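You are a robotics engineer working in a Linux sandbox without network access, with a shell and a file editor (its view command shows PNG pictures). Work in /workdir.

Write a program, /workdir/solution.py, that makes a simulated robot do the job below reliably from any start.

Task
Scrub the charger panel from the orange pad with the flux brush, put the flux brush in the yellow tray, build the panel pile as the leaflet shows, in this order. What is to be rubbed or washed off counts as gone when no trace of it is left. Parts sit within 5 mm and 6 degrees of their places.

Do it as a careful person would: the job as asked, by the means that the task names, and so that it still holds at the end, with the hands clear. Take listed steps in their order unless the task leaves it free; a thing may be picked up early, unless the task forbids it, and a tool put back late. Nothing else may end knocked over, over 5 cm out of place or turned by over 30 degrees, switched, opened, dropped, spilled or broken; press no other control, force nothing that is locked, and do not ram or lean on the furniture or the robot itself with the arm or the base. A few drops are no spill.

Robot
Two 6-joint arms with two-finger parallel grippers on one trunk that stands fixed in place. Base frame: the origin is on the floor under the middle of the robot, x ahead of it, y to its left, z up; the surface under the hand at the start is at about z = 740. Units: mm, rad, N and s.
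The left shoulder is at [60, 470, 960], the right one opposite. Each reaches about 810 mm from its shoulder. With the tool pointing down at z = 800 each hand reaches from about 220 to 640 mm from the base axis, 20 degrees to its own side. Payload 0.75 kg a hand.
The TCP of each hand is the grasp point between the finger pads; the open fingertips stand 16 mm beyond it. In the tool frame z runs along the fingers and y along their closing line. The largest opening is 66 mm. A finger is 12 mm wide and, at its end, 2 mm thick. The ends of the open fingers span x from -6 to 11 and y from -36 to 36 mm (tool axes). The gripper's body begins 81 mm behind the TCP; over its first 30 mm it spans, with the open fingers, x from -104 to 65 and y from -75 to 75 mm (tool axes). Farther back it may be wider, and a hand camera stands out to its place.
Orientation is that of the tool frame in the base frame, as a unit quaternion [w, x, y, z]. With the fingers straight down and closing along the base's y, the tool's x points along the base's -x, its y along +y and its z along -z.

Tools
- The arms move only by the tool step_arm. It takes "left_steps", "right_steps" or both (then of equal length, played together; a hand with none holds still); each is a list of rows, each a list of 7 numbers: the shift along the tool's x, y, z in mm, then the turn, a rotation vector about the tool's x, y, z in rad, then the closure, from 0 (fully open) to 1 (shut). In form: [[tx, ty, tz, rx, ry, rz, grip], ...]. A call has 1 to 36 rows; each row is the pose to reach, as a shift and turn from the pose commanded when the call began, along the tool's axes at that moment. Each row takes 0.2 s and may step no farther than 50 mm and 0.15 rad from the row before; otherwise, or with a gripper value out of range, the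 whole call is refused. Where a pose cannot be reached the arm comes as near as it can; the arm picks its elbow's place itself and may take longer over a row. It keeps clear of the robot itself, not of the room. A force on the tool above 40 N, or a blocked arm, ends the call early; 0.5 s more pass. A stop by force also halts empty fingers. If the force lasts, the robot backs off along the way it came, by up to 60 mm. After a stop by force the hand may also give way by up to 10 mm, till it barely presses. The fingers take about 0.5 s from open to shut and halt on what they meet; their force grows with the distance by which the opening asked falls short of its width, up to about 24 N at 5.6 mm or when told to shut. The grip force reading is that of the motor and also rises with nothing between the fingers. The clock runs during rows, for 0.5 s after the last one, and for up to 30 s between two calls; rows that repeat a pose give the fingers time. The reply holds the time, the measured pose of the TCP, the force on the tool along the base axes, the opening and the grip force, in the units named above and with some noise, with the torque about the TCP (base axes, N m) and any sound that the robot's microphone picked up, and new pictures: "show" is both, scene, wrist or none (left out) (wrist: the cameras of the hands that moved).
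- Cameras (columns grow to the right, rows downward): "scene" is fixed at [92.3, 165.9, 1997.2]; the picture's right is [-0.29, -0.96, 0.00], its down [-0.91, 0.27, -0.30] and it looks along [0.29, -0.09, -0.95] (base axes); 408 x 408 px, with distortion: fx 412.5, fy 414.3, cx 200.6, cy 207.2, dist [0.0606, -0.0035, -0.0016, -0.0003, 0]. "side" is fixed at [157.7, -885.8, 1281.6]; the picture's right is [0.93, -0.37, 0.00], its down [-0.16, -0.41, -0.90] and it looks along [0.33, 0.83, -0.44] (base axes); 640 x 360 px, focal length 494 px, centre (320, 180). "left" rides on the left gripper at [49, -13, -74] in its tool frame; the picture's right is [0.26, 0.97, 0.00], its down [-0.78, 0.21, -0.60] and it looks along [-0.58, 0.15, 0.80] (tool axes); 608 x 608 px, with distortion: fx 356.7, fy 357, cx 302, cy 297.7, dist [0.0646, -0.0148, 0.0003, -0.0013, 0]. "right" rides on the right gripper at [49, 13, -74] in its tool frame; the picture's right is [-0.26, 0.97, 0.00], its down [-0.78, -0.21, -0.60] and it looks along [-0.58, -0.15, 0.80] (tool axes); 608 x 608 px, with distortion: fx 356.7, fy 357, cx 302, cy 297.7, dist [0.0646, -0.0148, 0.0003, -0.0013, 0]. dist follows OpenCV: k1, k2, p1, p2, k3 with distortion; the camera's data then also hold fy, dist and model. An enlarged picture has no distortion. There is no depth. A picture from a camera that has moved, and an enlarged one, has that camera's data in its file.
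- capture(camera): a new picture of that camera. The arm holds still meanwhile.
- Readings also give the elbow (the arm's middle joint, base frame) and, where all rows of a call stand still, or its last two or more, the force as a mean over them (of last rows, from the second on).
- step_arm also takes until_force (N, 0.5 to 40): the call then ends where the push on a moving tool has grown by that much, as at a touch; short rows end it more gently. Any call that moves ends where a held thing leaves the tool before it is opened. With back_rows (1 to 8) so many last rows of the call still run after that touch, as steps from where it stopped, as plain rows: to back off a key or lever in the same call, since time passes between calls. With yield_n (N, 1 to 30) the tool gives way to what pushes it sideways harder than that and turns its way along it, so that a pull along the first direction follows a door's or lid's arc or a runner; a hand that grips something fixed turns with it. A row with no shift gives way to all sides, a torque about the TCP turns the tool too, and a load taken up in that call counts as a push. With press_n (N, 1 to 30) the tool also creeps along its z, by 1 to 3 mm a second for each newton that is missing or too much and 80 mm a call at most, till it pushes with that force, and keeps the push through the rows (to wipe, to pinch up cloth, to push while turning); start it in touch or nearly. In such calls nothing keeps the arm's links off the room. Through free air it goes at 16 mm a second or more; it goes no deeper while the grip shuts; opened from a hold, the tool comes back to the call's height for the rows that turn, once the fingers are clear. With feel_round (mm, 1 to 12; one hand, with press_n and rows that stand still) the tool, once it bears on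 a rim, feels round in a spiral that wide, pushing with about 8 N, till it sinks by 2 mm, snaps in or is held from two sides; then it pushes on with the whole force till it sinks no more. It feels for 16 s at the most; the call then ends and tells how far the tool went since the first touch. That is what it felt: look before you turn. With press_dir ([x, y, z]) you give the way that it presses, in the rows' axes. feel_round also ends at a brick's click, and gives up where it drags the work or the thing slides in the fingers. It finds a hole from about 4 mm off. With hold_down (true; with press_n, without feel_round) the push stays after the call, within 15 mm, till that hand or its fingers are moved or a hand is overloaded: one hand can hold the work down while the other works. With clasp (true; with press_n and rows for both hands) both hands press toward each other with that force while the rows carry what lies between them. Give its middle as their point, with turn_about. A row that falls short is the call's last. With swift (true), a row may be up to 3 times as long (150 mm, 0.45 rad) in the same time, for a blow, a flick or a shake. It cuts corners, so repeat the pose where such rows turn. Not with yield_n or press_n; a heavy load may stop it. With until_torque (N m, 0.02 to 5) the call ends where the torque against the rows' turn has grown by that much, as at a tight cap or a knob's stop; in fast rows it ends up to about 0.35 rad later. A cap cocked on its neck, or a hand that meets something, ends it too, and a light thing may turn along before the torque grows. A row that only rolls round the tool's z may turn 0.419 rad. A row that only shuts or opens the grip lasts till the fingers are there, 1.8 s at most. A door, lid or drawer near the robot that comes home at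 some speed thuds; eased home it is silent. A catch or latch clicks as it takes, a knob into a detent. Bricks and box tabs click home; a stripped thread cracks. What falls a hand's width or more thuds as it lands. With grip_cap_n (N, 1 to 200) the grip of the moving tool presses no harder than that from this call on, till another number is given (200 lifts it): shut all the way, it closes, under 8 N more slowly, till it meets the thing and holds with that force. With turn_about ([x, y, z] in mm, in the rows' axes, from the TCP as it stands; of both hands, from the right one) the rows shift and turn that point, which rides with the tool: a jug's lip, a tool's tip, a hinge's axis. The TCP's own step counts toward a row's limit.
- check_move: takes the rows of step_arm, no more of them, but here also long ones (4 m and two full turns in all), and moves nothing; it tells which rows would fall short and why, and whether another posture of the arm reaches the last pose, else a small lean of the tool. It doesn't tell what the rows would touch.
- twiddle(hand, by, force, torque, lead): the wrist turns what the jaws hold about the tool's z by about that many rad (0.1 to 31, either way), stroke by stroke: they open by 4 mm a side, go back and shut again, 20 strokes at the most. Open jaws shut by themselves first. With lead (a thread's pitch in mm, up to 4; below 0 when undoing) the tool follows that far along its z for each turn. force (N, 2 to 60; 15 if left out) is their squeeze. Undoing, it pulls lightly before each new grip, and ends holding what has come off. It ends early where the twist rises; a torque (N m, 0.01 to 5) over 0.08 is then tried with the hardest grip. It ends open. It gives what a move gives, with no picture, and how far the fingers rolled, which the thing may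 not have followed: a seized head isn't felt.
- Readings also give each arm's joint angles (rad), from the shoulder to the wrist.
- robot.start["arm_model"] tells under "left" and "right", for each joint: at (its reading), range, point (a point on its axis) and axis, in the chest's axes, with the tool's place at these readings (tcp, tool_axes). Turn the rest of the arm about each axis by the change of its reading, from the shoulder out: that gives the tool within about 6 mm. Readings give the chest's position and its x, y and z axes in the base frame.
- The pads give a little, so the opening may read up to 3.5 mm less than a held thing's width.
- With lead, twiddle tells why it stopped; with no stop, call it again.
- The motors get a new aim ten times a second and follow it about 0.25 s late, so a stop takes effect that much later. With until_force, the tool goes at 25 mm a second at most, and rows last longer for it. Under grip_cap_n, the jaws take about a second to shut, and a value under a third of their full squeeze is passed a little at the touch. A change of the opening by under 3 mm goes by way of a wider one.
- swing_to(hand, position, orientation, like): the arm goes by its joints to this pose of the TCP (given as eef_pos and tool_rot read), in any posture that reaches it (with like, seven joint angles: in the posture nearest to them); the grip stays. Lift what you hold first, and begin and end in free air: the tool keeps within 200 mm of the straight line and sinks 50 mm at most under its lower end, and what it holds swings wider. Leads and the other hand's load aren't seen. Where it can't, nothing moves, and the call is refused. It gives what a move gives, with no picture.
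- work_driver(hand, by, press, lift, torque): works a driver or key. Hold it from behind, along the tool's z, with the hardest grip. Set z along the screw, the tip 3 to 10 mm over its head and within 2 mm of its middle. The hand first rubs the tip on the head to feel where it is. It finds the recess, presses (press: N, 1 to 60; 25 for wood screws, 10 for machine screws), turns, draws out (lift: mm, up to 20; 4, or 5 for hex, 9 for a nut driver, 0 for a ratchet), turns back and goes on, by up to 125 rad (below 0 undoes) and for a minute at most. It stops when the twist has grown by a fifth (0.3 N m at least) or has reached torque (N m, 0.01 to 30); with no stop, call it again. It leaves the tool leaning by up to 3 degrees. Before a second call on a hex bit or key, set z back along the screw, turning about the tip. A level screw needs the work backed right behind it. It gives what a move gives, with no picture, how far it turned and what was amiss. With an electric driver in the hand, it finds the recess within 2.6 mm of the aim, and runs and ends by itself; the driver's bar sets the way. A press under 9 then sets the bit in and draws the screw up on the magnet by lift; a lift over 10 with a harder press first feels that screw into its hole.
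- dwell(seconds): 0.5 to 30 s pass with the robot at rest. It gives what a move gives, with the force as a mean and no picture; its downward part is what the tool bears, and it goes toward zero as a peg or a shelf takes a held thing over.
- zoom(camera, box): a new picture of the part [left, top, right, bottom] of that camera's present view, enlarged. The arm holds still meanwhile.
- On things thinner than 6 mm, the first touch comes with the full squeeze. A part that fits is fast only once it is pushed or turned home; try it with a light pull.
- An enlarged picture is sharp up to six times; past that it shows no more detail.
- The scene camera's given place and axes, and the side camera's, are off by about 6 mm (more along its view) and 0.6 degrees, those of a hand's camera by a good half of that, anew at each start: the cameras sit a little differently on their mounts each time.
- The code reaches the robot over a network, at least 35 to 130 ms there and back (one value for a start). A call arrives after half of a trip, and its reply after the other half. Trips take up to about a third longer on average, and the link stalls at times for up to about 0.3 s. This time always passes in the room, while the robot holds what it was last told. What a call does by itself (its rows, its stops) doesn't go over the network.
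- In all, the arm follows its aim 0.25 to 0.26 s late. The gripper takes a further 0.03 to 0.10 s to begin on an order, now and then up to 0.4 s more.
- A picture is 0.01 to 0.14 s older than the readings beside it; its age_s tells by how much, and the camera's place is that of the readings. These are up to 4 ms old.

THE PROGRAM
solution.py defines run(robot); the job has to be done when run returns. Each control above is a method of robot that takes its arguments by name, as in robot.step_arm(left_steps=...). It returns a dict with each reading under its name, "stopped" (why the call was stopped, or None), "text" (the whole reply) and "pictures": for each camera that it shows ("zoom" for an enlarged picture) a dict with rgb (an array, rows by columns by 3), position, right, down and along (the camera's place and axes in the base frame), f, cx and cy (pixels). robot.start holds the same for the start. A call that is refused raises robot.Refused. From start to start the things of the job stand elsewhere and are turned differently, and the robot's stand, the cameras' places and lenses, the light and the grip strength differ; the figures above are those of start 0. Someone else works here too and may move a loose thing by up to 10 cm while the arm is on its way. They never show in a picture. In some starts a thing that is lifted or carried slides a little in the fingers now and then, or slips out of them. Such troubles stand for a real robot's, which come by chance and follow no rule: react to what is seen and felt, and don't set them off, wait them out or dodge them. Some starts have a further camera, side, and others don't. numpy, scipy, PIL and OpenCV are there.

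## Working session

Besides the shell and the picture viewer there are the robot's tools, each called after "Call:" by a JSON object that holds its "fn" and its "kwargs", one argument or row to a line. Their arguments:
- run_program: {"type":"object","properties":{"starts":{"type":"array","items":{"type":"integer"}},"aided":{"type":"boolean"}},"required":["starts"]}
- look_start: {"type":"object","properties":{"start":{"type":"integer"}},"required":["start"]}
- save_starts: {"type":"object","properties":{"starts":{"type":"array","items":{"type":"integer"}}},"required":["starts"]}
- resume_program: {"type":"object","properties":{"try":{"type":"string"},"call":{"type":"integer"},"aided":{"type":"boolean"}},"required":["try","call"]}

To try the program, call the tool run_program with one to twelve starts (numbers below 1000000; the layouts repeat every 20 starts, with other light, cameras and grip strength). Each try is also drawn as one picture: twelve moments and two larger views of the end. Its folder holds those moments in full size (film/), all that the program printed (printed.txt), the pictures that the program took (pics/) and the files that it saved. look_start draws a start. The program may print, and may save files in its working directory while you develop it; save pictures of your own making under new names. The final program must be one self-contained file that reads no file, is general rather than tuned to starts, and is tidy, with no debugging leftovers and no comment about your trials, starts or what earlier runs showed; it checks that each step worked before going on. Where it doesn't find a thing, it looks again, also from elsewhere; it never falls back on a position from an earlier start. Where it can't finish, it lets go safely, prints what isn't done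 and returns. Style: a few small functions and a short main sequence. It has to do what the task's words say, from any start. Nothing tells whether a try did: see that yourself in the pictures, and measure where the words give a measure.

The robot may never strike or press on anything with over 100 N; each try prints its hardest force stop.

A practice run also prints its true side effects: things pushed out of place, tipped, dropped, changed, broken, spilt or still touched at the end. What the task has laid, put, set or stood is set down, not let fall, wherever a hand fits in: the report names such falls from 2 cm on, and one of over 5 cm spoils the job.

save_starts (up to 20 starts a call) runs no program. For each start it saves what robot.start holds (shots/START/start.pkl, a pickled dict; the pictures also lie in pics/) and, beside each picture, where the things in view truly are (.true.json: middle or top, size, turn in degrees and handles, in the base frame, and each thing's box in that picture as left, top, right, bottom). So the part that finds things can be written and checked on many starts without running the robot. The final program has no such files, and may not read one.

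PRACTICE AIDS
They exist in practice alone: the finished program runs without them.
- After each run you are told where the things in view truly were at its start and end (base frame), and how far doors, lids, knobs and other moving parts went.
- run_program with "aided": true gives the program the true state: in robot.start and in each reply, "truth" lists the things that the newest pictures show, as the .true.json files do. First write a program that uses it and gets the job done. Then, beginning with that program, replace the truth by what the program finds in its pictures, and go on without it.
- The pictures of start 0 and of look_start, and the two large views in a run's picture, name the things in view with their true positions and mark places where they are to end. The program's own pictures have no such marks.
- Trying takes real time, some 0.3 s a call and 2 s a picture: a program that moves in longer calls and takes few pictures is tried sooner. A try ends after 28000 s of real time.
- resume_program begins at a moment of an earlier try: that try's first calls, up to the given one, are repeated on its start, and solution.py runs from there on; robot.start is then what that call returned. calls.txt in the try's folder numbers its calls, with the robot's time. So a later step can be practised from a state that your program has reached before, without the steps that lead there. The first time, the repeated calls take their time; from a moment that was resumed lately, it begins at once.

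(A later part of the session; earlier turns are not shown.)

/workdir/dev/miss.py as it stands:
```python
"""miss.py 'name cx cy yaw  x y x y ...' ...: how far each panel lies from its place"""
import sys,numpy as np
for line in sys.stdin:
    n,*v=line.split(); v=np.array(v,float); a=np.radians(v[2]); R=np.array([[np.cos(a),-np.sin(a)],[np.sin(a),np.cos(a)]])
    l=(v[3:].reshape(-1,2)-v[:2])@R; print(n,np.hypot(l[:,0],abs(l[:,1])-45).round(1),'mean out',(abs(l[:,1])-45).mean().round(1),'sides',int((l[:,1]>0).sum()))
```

Call:
{"fn": "run_program", "kwargs": {
  "starts": [116,117,118,119,120,121,122,123,124,125]
}}

```text
start 116: the program ran to its end; ended at 935 s after 520 calls; force stops 0; side effects: none; picture: runs/059_start116/film.png
truly, at the start (base frame, mm): flux brush middle [342.0, -208.0, 747.0], turned 89.0 degrees; charger panel middle [321.0, 56.0, 754.0], turned 92.0 degrees; yellow tray top [476.0, -394.0, 744.0], turned -81.0 degrees; panel carrier middle [540.0, 40.0, 778.0], turned -167.0 degrees; charger panel middle [453.0, -207.0, 749.0], turned -99.0 degrees; charger panel middle [576.0, -189.0, 749.0], turned -85.0 degrees; separator sheet middle [517.0, 378.0, 838.0], turned -5.0 degrees; charger panel middle [317.0, 378.0, 749.0], turned -99.0 degrees; charger panel middle [453.0, 265.0, 749.0], turned -89.0 degrees; separator sheet middle [520.0, 418.0, 838.0], turned -5.0 degrees; charger panel middle [577.0, 261.0, 749.0], turned -87.0 degrees; cardboard cover middle [524.0, 461.0, 838.0], turned -5.0 degrees; orange pad middle [321.0, 56.0, 742.0], turned -90.0 degrees; sheet holder middle [521.0, 421.0, 762.0], turned -95.0 degrees; yellow tray middle [476.0, -394.0, 750.0], turned -81.0 degrees
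truly, at the end (base frame, mm): flux brush middle [479.0, -396.0, 751.0], turned -173.0 degrees; charger panel middle [528.0, 85.0, 796.0], turned -167.0 degrees; yellow tray top [476.0, -394.0, 744.0], turned -81.0 degrees; panel carrier middle [540.0, 40.0, 778.0], turned -167.0 degrees; charger panel middle [551.0, -3.0, 755.0], turned -167.0 degrees; charger panel middle [552.0, -5.0, 775.0], turned -167.0 degrees; separator sheet middle [541.0, 40.0, 765.0], turned -167.0 degrees; charger panel middle [550.0, -6.0, 796.0], turned -167.0 degrees; charger panel middle [528.0, 85.0, 755.0], turned -167.0 degrees; separator sheet middle [540.0, 40.0, 785.0], turned -167.0 degrees; charger panel middle [530.0, 85.0, 775.0], turned -167.0 degrees; cardboard cover middle [540.0, 41.0, 807.0], turned -167.0 degrees
truly, parts that move: bottom right small parts cabinet drawer slides from 0 (shut) to 125 (open) mm: 0 at the start, 0 to 0 on the way, 0 at the end; bottom third small parts cabinet drawer slides from 0 (shut) to 125 (open) mm: 0 at the start, 0 to 0 on the way, 0 at the end; bottom second small parts cabinet drawer slides from 0 (shut) to 125 (open) mm: 0 at the start, 0 to 0 on the way, 0 at the end; bottom left small parts cabinet drawer slides from 0 (shut) to 125 (open) mm: 0 at the start, 0 to 0 on the way, 0 at the end
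Trouble: the panel is not where it was.
The panel is scrubbed, the brush lies in the tray and the pile is built.

start 117: the program ran to its end; ended at 921 s after 550 calls; force stops 0; side effects: none; picture: runs/059_start117/film.png
truly, at the start (base frame, mm): flux brush middle [259.0, -151.0, 747.0], turned 92.0 degrees; charger panel middle [297.0, 93.0, 754.0], turned 102.0 degrees; yellow tray top [520.0, -338.0, 744.0], turned -96.0 degrees; panel carrier middle [493.0, 96.0, 778.0], turned -98.0 degrees; charger panel middle [397.0, -145.0, 749.0], turned -102.0 degrees; charger panel middle [533.0, -159.0, 749.0], turned -81.0 degrees; separator sheet middle [406.0, 442.0, 838.0], turned 1.0 degrees; charger panel middle [275.0, 295.0, 749.0], turned -95.0 degrees; charger panel middle [406.0, 327.0, 749.0], turned -83.0 degrees; separator sheet middle [405.0, 482.0, 838.0], turned 1.0 degrees; charger panel middle [522.0, 325.0, 749.0], turned -86.0 degrees; cardboard cover middle [404.0, 525.0, 838.0], turned 1.0 degrees; orange pad middle [297.0, 93.0, 742.0], turned -80.0 degrees; sheet holder middle [405.0, 485.0, 762.0], turned -89.0 degrees; yellow tray middle [520.0, -338.0, 750.0], turned -96.0 degrees
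truly, at the end (base frame, mm): flux brush middle [526.0, -342.0, 751.0], turned 172.0 degrees; charger panel middle [450.0, 100.0, 796.0], turned -98.0 degrees; yellow tray top [520.0, -338.0, 744.0], turned -96.0 degrees; panel carrier middle [496.0, 94.0, 778.0], turned -97.0 degrees; charger panel middle [451.0, 102.0, 775.0], turned -98.0 degrees; charger panel middle [540.0, 90.0, 796.0], turned -97.0 degrees; separator sheet middle [495.0, 95.0, 765.0], turned 83.0 degrees; charger panel middle [542.0, 89.0, 775.0], turned -97.0 degrees; charger panel middle [542.0, 87.0, 755.0], turned -98.0 degrees; separator sheet middle [495.0, 96.0, 785.0], turned -97.0 degrees; charger panel middle [450.0, 98.0, 755.0], turned -98.0 degrees; cardboard cover middle [494.0, 94.0, 807.0], turned -97.0 degrees
truly, parts that move: bottom left small parts cabinet drawer slides from 0 (shut) to 125 (open) mm: 0 at the start, 0 to 0 on the way, 0 at the end; bottom third small parts cabinet drawer slides from 0 (shut) to 125 (open) mm: 0 at the start, 0 to 0 on the way, 0 at the end; bottom right small parts cabinet drawer slides from 0 (shut) to 125 (open) mm: 0 at the start, 0 to 0 on the way, 0 at the end; bottom second small parts cabinet drawer slides from 0 (shut) to 125 (open) mm: 0 at the start, 0 to 0 on the way, 0 at the end; third left small parts cabinet drawer slides from 0 (shut) to 125 (open) mm: 0 at the start, 0 to 0 on the way, 0 at the end; second left small parts cabinet drawer slides from 0 (shut) to 125 (open) mm: 0 at the start, 0 to 0 on the way, 0 at the end
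Trouble: the fingers did not get down beside the panel.
The panel is scrubbed, the brush lies in the tray and the pile is built.

start 118: the program ran to its end; ended at 974 s after 546 calls; force stops 0; side effects: none; picture: runs/059_start118/film.png
truly, at the start (base frame, mm): flux brush middle [303.0, -192.0, 747.0], turned 93.0 degrees; charger panel middle [364.0, 26.0, 754.0], turned 76.0 degrees; yellow tray top [580.0, -374.0, 744.0], turned -82.0 degrees; panel carrier middle [564.0, 55.0, 778.0], turned -92.0 degrees; charger panel middle [429.0, -199.0, 749.0], turned -96.0 degrees; charger panel middle [600.0, -178.0, 749.0], turned -107.0 degrees; separator sheet middle [541.0, 401.0, 838.0], turned -1.0 degrees; charger panel middle [315.0, 237.0, 749.0], turned -89.0 degrees; charger panel middle [438.0, 282.0, 749.0], turned -96.0 degrees; separator sheet middle [542.0, 441.0, 838.0], turned -1.0 degrees; charger panel middle [615.0, 278.0, 749.0], turned -107.0 degrees; cardboard cover middle [542.0, 485.0, 838.0], turned -1.0 degrees; orange pad middle [364.0, 26.0, 742.0], turned -106.0 degrees
truly, at the end (base frame, mm): flux brush middle [581.0, -373.0, 751.0], turned -174.0 degrees; charger panel middle [519.0, 56.0, 796.0], turned -93.0 degrees; yellow tray top [580.0, -374.0, 744.0], turned -82.0 degrees; panel carrier middle [564.0, 55.0, 778.0], turned -92.0 degrees; charger panel middle [611.0, 52.0, 796.0], turned -92.0 degrees; charger panel middle [519.0, 55.0, 775.0], turned -92.0 degrees; separator sheet middle [563.0, 54.0, 765.0], turned -92.0 degrees; charger panel middle [517.0, 57.0, 755.0], turned -92.0 degrees; charger panel middle [610.0, 55.0, 755.0], turned -92.0 degrees; separator sheet middle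 [563.0, 55.0, 785.0], turned -92.0 degrees; charger panel middle [610.0, 54.0, 775.0], turned -92.0 degrees; cardboard cover middle [563.0, 54.0, 807.0], turned -92.0 degrees
truly, parts that move: bottom right small parts cabinet drawer slides from 0 (shut) to 125 (open) mm: 0 at the start, 0 to 0 on the way, 0 at the end; bottom third small parts cabinet drawer slides from 0 (shut) to 125 (open) mm: 0 at the start, 0 to 0 on the way, 0 at the end; bottom left small parts cabinet drawer slides from 0 (shut) to 125 (open) mm: 0 at the start, 0 to 0 on the way, 0 at the end; bottom second small parts cabinet drawer slides from 0 (shut) to 125 (open) mm: 0 at the start, 0 to 0 on the way, 0 at the end
The panel is scrubbed, the brush lies in the tray and the pile is built.

start 119: the program ran to its end; ended at 845 s after 478 calls; force stops 0; side effects: none; picture: runs/059_start119/film.png
truly, at the start (base frame, mm): flux brush middle [251.0, -319.0, 747.0], turned 87.0 degrees; charger panel middle [288.0, -60.0, 754.0], turned 92.0 degrees; yellow tray top [518.0, -486.0, 744.0], turned -86.0 degrees; panel carrier middle [467.0, -56.0, 778.0], turned -84.0 degrees; charger panel middle [386.0, -282.0, 749.0], turned -109.0 degrees; charger panel middle [533.0, -283.0, 749.0], turned -84.0 degrees; separator sheet middle [543.0, 295.0, 838.0], turned 7.0 degrees; charger panel middle [274.0, 123.0, 749.0], turned -81.0 degrees; charger panel middle [399.0, 174.0, 749.0], turned -89.0 degrees; separator sheet middle [537.0, 334.0, 838.0], turned 7.0 degrees; charger panel middle [563.0, 171.0, 749.0], turned -79.0 degrees; cardboard cover middle [532.0, 377.0, 838.0], turned 7.0 degrees; orange pad middle [288.0, -60.0, 742.0], turned -90.0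 degrees; parts bin middle [655.0, 900.0, 1010.0], turned -90.0 degrees; sheet holder middle [537.0, 338.0, 762.0], turned -83.0 degrees; leaflet middle [724.0, -190.0, 873.0], turned -94.0 degrees
truly, at the end (base frame, mm): flux brush middle [521.0, -488.0, 751.0], turned -177.0 degrees; charger panel middle [422.0, -59.0, 796.0], turned -83.0 degrees; yellow tray top [518.0, -486.0, 744.0], turned -86.0 degrees; panel carrier middle [467.0, -56.0, 778.0], turned -83.0 degrees; charger panel middle [513.0, -48.0, 755.0], turned -83.0 degrees; charger panel middle [513.0, -49.0, 775.0], turned -83.0 degrees; separator sheet middle [466.0, -55.0, 765.0], turned 96.0 degrees; charger panel middle [422.0, -58.0, 775.0], turned -83.0 degrees; charger panel middle [514.0, -50.0, 796.0], turned -83.0 degrees; separator sheet middle [467.0, -56.0, 785.0], turned -84.0 degrees; charger panel middle [422.0, -60.0, 755.0], turned -83.0 degrees; cardboard cover middle [468.0, -57.0, 807.0], turned -83.0 degrees
truly, parts that move: bottom left small parts cabinet drawer slides from 0 (shut) to 125 (open) mm: 0 at the start, 0 to 0 on the way, 0 at the end; bottom third small parts cabinet drawer slides from 0 (shut) to 125 (open) mm: 0 at the start, 0 to 0 on the way, 0 at the end; bottom right small parts cabinet drawer slides from 0 (shut) to 125 (open) mm: 0 at the start, 0 to 0 on the way, 0 at the end; bottom second small parts cabinet drawer slides from 0 (shut) to 125 (open) mm: 0 at the start, 0 to 0 on the way, 0 at the end
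The panel is scrubbed, the brush lies in the tray and the pile is built.

start 120: the program ran to its end; ended at 951 s after 498 calls; force stops 0; side effects: none; picture: runs/059_start120/film.png
truly, at the start (base frame, mm): flux brush middle [371.0, -242.0, 747.0], turned 96.0 degrees; charger panel middle [389.0, 37.0, 754.0], turned 95.0 degrees; yellow tray top [585.0, -382.0, 744.0], turned -83.0 degrees; panel carrier middle [575.0, 34.0, 778.0], turned -89.0 degrees; charger panel middle [477.0, -185.0, 749.0], turned 85.0 degrees; charger panel middle [608.0, -192.0, 749.0], turned -86.0 degrees; separator sheet middle [588.0, 379.0, 838.0], turned -2.0 degrees; charger panel middle [375.0, 246.0, 749.0], turned 67.0 degrees; charger panel middle [509.0, 246.0, 749.0], turned -88.0 degrees; separator sheet middle [589.0, 419.0, 838.0], turned -2.0 degrees; charger panel middle [647.0, 261.0, 749.0], turned -106.0 degrees; cardboard cover middle [591.0, 462.0, 838.0], turned -2.0 degrees; orange pad middle [389.0, 37.0, 742.0], turned -87.0 degrees
truly, at the end (base frame, mm): flux brush middle [586.0, -382.0, 751.0], turned -176.0 degrees; charger panel middle [530.0, 33.0, 796.0], turned -89.0 degrees; yellow tray top [585.0, -382.0, 744.0], turned -83.0 degrees; panel carrier middle [575.0, 34.0, 778.0], turned -89.0 degrees; charger panel middle [621.0, 37.0, 796.0], turned -89.0 degrees; charger panel middle [529.0, 33.0, 775.0], turned -88.0 degrees; separator sheet middle [573.0, 34.0, 765.0], turned -89.0 degrees; charger panel middle [619.0, 34.0, 775.0], turned -89.0 degrees; charger panel middle [621.0, 37.0, 755.0], turned -89.0 degrees; separator sheet middle [574.0, 33.0, 785.0], turned -88.0 degrees; charger panel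 middle [529.0, 33.0, 755.0], turned -88.0 degrees; cardboard cover middle [573.0, 33.0, 807.0], turned -89.0 degrees
truly, parts that move: bottom right small parts cabinet drawer slides from 0 (shut) to 125 (open) mm: 0 at the start, 0 to 0 on the way, 0 at the end; bottom left small parts cabinet drawer slides from 0 (shut) to 125 (open) mm: 0 at the start, 0 to 0 on the way, 0 at the end; bottom second small parts cabinet drawer slides from 0 (shut) to 125 (open) mm: 0 at the start, 0 to 0 on the way, 0 at the end
The panel is scrubbed, the brush lies in the tray and the pile is built.

start 121: the program ran to its end; ended at 1149 s after 651 calls; force stops 0; side effects: none; picture: runs/059_start121/film.png
truly, at the start (base frame, mm): flux brush middle [367.0, -262.0, 747.0], turned 90.0 degrees; charger panel middle [370.0, 33.0, 754.0], turned 90.0 degrees; yellow tray top [600.0, -374.0, 744.0], turned -76.0 degrees; panel carrier middle [598.0, 46.0, 778.0], turned -88.0 degrees; charger panel middle [486.0, -175.0, 749.0], turned -93.0 degrees; charger panel middle [625.0, -176.0, 749.0], turned 76.0 degrees; separator sheet middle [573.0, 388.0, 838.0], turned -10.0 degrees; charger panel middle [373.0, 265.0, 749.0], turned -84.0 degrees; charger panel middle [503.0, 265.0, 749.0], turned -89.0 degrees; separator sheet middle [580.0, 427.0, 838.0], turned -10.0 degrees; charger panel middle [641.0, 265.0, 749.0], turned -87.0 degrees; cardboard cover middle [588.0, 470.0, 838.0], turned -10.0 degrees; orange pad middle [370.0, 33.0, 742.0], turned -92.0 degrees
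truly, at the end (base frame, mm): flux brush middle [602.0, -374.0, 751.0], turned -168.0 degrees; charger panel middle [552.0, 45.0, 796.0], turned -89.0 degrees; yellow tray top [600.0, -374.0, 744.0], turned -76.0 degrees; panel carrier middle [598.0, 46.0, 778.0], turned -88.0 degrees; charger panel middle [551.0, 44.0, 775.0], turned -88.0 degrees; charger panel middle [645.0, 47.0, 796.0], turned -88.0 degrees; separator sheet middle [596.0, 47.0, 765.0], turned -88.0 degrees; charger panel middle [643.0, 48.0, 775.0], turned -88.0 degrees; charger panel middle [643.0, 47.0, 755.0], turned -89.0 degrees; separator sheet middle [597.0, 47.0, 785.0], turned -89.0 degrees; charger panel middle [551.0, 47.0, 755.0], turned -88.0 degrees; cardboard cover middle [598.0, 47.0, 807.0], turned 91.0 degrees
truly, parts that move: bottom right small parts cabinet drawer slides from 0 (shut) to 125 (open) mm: 0 at the start, 0 to 0 on the way, 0 at the end; bottom third small parts cabinet drawer slides from 0 (shut) to 125 (open) mm: 0 at the start, 0 to 0 on the way, 0 at the end; bottom left small parts cabinet drawer slides from 0 (shut) to 125 (open) mm: 0 at the start, 0 to 0 on the way, 0 at the end
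Trouble: the left arm stopped: stopped in row 10 (left hand): the held thing left the tool; the commanded pose is now the measured one.
The panel is scrubbed, the brush lies in the tray and the pile is built.

start 122: the program ran to its end; ended at 893 s after 519 calls; force stops 0; side effects: none; picture: runs/059_start122/film.png
truly, at the start (base frame, mm): flux brush middle [251.0, -192.0, 747.0], turned 90.0 degrees; charger panel middle [286.0, 70.0, 754.0], turned 94.0 degrees; yellow tray top [493.0, -335.0, 744.0], turned -90.0 degrees; panel carrier middle [480.0, 93.0, 778.0], turned -96.0 degrees; charger panel middle [390.0, -156.0, 749.0], turned -88.0 degrees; charger panel middle [563.0, -167.0, 749.0], turned -85.0 degrees; separator sheet middle [547.0, 447.0, 838.0], turned 5.0 degrees; charger panel middle [275.0, 306.0, 749.0], turned -102.0 degrees; charger panel middle [419.0, 322.0, 749.0], turned -104.0 degrees; separator sheet middle [544.0, 487.0, 838.0], turned 5.0 degrees; charger panel middle [565.0, 318.0, 749.0], turned -82.0 degrees; cardboard cover middle [540.0, 530.0, 838.0], turned 5.0 degrees; orange pad middle [286.0, 70.0, 742.0], turned -88.0 degrees; yellow tray middle [493.0, -335.0, 750.0], turned -90.0 degrees
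truly, at the end (base frame, mm): flux brush middle [494.0, -334.0, 751.0], turned 178.0 degrees; charger panel middle [435.0, 97.0, 796.0], turned -96.0 degrees; yellow tray top [493.0, -335.0, 744.0], turned -90.0 degrees; panel carrier middle [480.0, 93.0, 778.0], turned -96.0 degrees; charger panel middle [434.0, 99.0, 775.0], turned -96.0 degrees; charger panel middle [527.0, 88.0, 796.0], turned -96.0 degrees; separator sheet middle [481.0, 92.0, 765.0], turned 84.0 degrees; charger panel middle [433.0, 98.0, 755.0], turned -96.0 degrees; charger panel middle [527.0, 87.0, 775.0], turned -96.0 degrees; separator sheet middle [479.0, 95.0, 785.0], turned -96.0 degrees; charger panel middle [527.0, 88.0, 755.0], turned -96.0 degrees; cardboard cover middle [479.0, 95.0, 807.0], turned -96.0 degrees
truly, parts that move: bottom left small parts cabinet drawer slides from 0 (shut) to 125 (open) mm: 0 at the start, 0 to 0 on the way, 0 at the end; bottom right small parts cabinet drawer slides from 0 (shut) to 125 (open) mm: 0 at the start, 0 to 0 on the way, 0 at the end; bottom third small parts cabinet drawer slides from 0 (shut) to 125 (open) mm: 0 at the start, 0 to 0 on the way, 0 at the end; bottom second small parts cabinet drawer slides from 0 (shut) to 125 (open) mm: 0 at the start, 0 to 0 on the way, 0 at the end; third left small parts cabinet drawer slides from 0 (shut) to 125 (open) mm: 0 at the start, 0 to 0 on the way, 0 at the end
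The panel is scrubbed, the brush lies in the tray and the pile is built.

start 123: the program ran to its end; ended at 1720 s after 951 calls; force stops 0; side effects: none; picture: runs/059_start123/film.png
truly, at the start (base frame, mm): flux brush middle [369.0, -303.0, 747.0], turned 103.0 degrees; charger panel middle [385.0, -81.0, 754.0], turned 88.0 degrees; yellow tray top [621.0, -478.0, 744.0], turned -74.0 degrees; panel carrier middle [584.0, -54.0, 778.0], turned -90.0 degrees; charger panel middle [520.0, -286.0, 749.0], turned -93.0 degrees; charger panel middle [660.0, -270.0, 749.0], turned -74.0 degrees; separator sheet middle [469.0, 282.0, 838.0], turned -1.0 degrees; charger panel middle [374.0, 152.0, 749.0], turned -106.0 degrees; charger panel middle [514.0, 173.0, 749.0], turned -91.0 degrees; separator sheet middle [470.0, 322.0, 838.0], turned -1.0 degrees; charger panel middle [686.0, 168.0, 749.0], turned -100.0 degrees; cardboard cover middle [470.0, 366.0, 838.0], turned -1.0 degrees; orange pad middle [385.0, -81.0, 742.0], turned -94.0 degrees; sheet holder middle [470.0, 326.0, 762.0], turned -91.0 degrees
truly, at the end (base frame, mm): flux brush middle [632.0, -484.0, 751.0], turned -168.0 degrees; charger panel middle [540.0, -50.0, 796.0], turned -91.0 degrees; yellow tray top [621.0, -478.0, 744.0], turned -74.0 degrees; panel carrier middle [585.0, -54.0, 778.0], turned -91.0 degrees; charger panel middle [538.0, -53.0, 755.0], turned -91.0 degrees; charger panel middle [630.0, -54.0, 755.0], turned -91.0 degrees; separator sheet middle [586.0, -54.0, 765.0], turned -91.0 degrees; charger panel middle [631.0, -55.0, 775.0], turned -92.0 degrees; charger panel middle [631.0, -54.0, 796.0], turned -91.0 degrees;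 separator sheet middle [587.0, -53.0, 785.0], turned -91.0 degrees; charger panel middle [541.0, -53.0, 775.0], turned -91.0 degrees; cardboard cover middle [584.0, -53.0, 807.0], turned -91.0 degrees
truly, parts that move: bottom right small parts cabinet drawer slides from 0 (shut) to 125 (open) mm: 0 at the start, 0 to 0 on the way, 0 at the end; bottom second small parts cabinet drawer slides from 0 (shut) to 125 (open) mm: 0 at the start, 0 to 0 on the way, 0 at the end; bottom left small parts cabinet drawer slides from 0 (shut) to 125 (open) mm: 0 at the start, 0 to 0 on the way, 0 at the end
Trouble: the bristles do not reach the panel.
Trouble: the bristles do not reach the panel.
The panel is scrubbed, the brush lies in the tray and the pile is built.

start 124: the program ran to its end; ended at 739 s after 550 calls; force stops 0; side effects: none; picture: runs/059_start124/film.png
truly, at the start (base frame, mm): flux brush middle [226.0, -330.0, 747.0], turned 79.0 degrees; charger panel middle [233.0, 0.0, 754.0], turned 92.0 degrees; yellow tray top [492.0, -427.0, 744.0], turned -102.0 degrees; panel carrier middle [418.0, 0.0, 778.0], turned -87.0 degrees; charger panel middle [347.0, -233.0, 749.0], turned -90.0 degrees; charger panel middle [470.0, -229.0, 749.0], turned -85.0 degrees; separator sheet middle [323.0, 336.0, 838.0], turned 7.0 degrees; charger panel middle [249.0, 193.0, 749.0], turned -92.0 degrees; charger panel middle [353.0, 215.0, 749.0], turned -89.0 degrees; separator sheet middle [318.0, 375.0, 838.0], turned 7.0 degrees; charger panel middle [599.0, 207.0, 749.0], turned -168.0 degrees; cardboard cover middle [312.0, 418.0, 838.0], turned 7.0 degrees; yellow tray middle [492.0, -427.0, 750.0], turned -102.0 degrees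; orange pad middle [233.0, 0.0, 742.0], turned -90.0 degrees; bottom right small parts cabinet drawer middle [765.0, -295.0, 1079.0], slid to 0.0 (shut 0.0, open 125.0); bottom third small parts cabinet drawer middle [765.0, -198.0, 1079.0], slid to 0.0 (shut 0.0, open 125.0)
truly, at the end (base frame, mm): flux brush middle [226.0, -330.0, 747.0], turned 79.0 degrees; charger panel middle [233.0, 0.0, 754.0], turned 92.0 degrees; yellow tray top [492.0, -427.0, 744.0], turned -102.0 degrees; panel carrier middle [418.0, 0.0, 778.0], turned -87.0 degrees; charger panel middle [347.0, -233.0, 749.0], turned -90.0 degrees; charger panel middle [470.0, -229.0, 749.0], turned -85.0 degrees; separator sheet middle [323.0, 336.0, 838.0], turned 7.0 degrees; charger panel middle [249.0, 193.0, 749.0], turned -92.0 degrees; charger panel middle [353.0, 215.0, 749.0], turned -89.0 degrees; separator sheet middle [318.0, 375.0, 838.0], turned 7.0 degrees; charger panel middle [599.0, 207.0, 749.0], turned -168.0 degrees; cardboard cover middle [312.0, 418.0, 838.0], turned 7.0 degrees; sheet holder middle [318.0, 379.0, 762.0], turned -83.0 degrees
truly, parts that move: bottom right small parts cabinet drawer slides from 0 (shut) to 125 (open) mm: 0 at the start, 0 to 0 on the way, 0 at the end; bottom third small parts cabinet drawer slides from 0 (shut) to 125 (open) mm: 0 at the start, 0 to 0 on the way, 0 at the end
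Trouble: no brush was found.
Trouble: no brush was found.
Trouble: no brush was found.
Trouble: no brush was found.
Trouble: no brush was found.
Trouble: no brush was found.
Trouble: no brush was found.
Trouble: no brush was found.
Trouble: no brush was found.
Not done: finding the things; scrubbing the panel; putting the brush in the tray; laying the lowest panels; laying the first separator; laying the middle panels; laying the second separator; laying the top panels; laying the cover; checking that all has stayed in its place

start 125: the program ran to its end; ended at 933 s after 537 calls; force stops 0; side effects: none; picture: runs/059_start125/film.png
truly, at the start (base frame, mm): flux brush middle [257.0, -167.0, 747.0], turned 90.0 degrees; charger panel middle [290.0, 104.0, 754.0], turned 79.0 degrees; yellow tray top [465.0, -352.0, 744.0], turned -88.0 degrees; panel carrier middle [500.0, 104.0, 778.0], turned -93.0 degrees; charger panel middle [374.0, -134.0, 749.0], turned -100.0 degrees; charger panel middle [525.0, -119.0, 749.0], turned -101.0 degrees; separator sheet middle [503.0, 449.0, 838.0], turned 4.0 degrees; charger panel middle [279.0, 440.0, 749.0], turned -85.0 degrees; charger panel middle [415.0, 331.0, 749.0], turned -92.0 degrees; separator sheet middle [500.0, 489.0, 838.0], turned 4.0 degrees; charger panel middle [541.0, 324.0, 749.0], turned -93.0 degrees; cardboard cover middle [497.0, 533.0, 838.0], turned 4.0 degrees; orange pad middle [290.0, 104.0, 742.0], turned -103.0 degrees; yellow tray middle [465.0, -352.0, 750.0], turned -88.0 degrees
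truly, at the end (base frame, mm): flux brush middle [469.0, -355.0, 751.0], turned -178.0 degrees; charger panel middle [455.0, 104.0, 796.0], turned -93.0 degrees; yellow tray top [465.0, -352.0, 744.0], turned -88.0 degrees; panel carrier middle [500.0, 104.0, 778.0], turned -93.0 degrees; charger panel middle [453.0, 105.0, 775.0], turned -93.0 degrees; charger panel middle [546.0, 103.0, 796.0], turned -93.0 degrees; separator sheet middle [499.0, 103.0, 765.0], turned -93.0 degrees; charger panel middle [544.0, 101.0, 775.0], turned -93.0 degrees; charger panel middle [545.0, 101.0, 755.0], turned -94.0 degrees; separator sheet middle [499.0, 103.0, 785.0], turned -93.0 degrees; charger panel middle [452.0, 106.0, 755.0], turned -93.0 degrees; cardboard cover middle [498.0, 104.0, 807.0], turned -93.0 degrees
truly, parts that move: bottom third small parts cabinet drawer slides from 0 (shut) to 125 (open) mm: 0 at the start, 0 to 0 on the way, 0 at the end; bottom second small parts cabinet drawer slides from 0 (shut) to 125 (open) mm: 0 at the start, 0 to 0 on the way, 0 at the end; bottom right small parts cabinet drawer slides from 0 (shut) to 125 (open) mm: 0 at the start, 0 to 0 on the way, 0 at the end; bottom left small parts cabinet drawer slides from 0 (shut) to 125 (open) mm: 0 at the start, 0 to 0 on the way, 0 at the end
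The panel is scrubbed, the brush lies in the tray and the pile is built.
```

```bash
cd /workdir; cmp solution.py keep/solution_059.py && echo same; timeout 10 python dev/miss.py <<'EOF'
116 540 40 -167 528 85 551 -3 552 -5 550 -6 528 85 530 85
117 496 94 -97 450 100 451 102 540 90 542 89 542 87 450 98
118 564 55 -92 519 56 611 52 519 55 517 57 610 55 610 54
119 467 -56 -83 422 -59 513 -48 513 -49 422 -58 514 -50 422 -60
120 575 34 -89 530 33 621 37 529 33 619 34 621 37 529 33
121 598 46 -88 552 45 551 44 645 47 643 48 643 47 551 47
122 480 93 -96 435 97 434 99 527 88 433 98 527 87 527 88
123 585 -54 -91 540 -50 538 -53 630 -54 631 -55 631 -54 541 -53
125 500 104 -93 455 104 453 105 546 103 544 101 545 101 452 106
EOF
timeout 25 python dev/clean.py /tmp/clean.png 059 '116 321 56 92' '117 297 93 102' '118 364 26 76' '119 288 -60 92' '120 389 37 95' '121 370 33 90' '122 286 70 94' '123 385 -81 88' '125 290 104 79'
```

```text
same
116 [2.2 1.2 2.2 2.2 2.2 1.2] mean out 1.2 sides 3
117 [1.4 2.5 1.6 1.4 2.  2. ] mean out 0.9 sides 3
118 [0.6 2.5 1.6 2.1 1.9 1.2] mean out 1.0 sides 3
119 [2.5 2.8 2.  3.5 2.4 1.5] mean out 0.9 sides 3
120 [0.2 2.4 1.  1.3 2.4 1. ] mean out 0.5 sides 3
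121 [1.2 2.1 2.1 0.4 0.6 3.3] mean out 1.2 sides 3
122 [0.7 1.8 2.3 2.3 2.6 2.3] mean out 1.8 sides 3
123 [3.2 2.  0.8 1.  1.3 1. ] mean out 0.5 sides 3
125 [2.4 2.5 1.7 1.1 0.6 3.1] mean out 0.9 sides 3
```

View /tmp/clean.png

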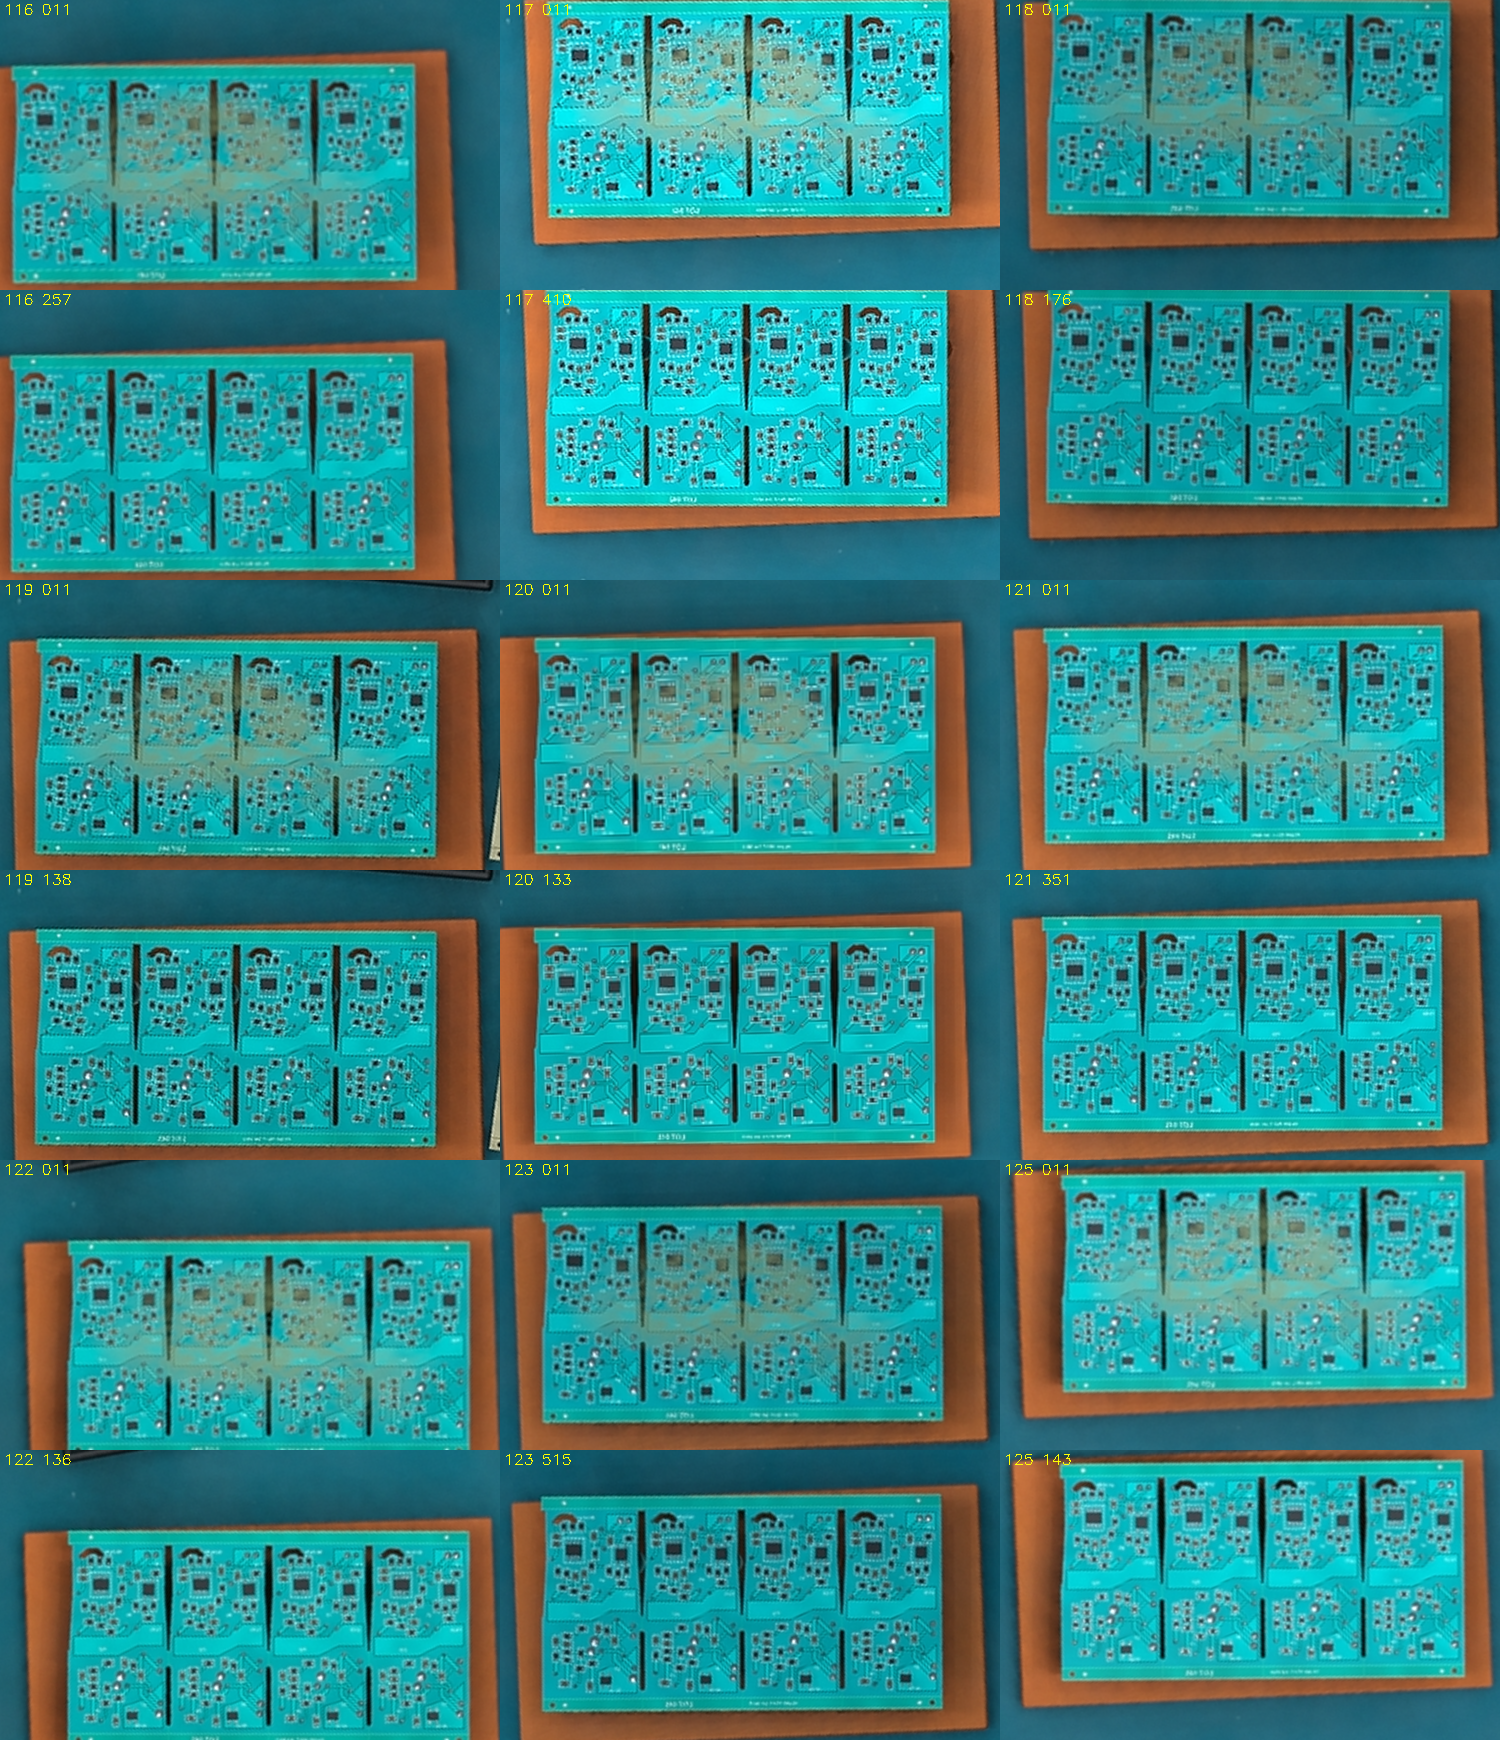

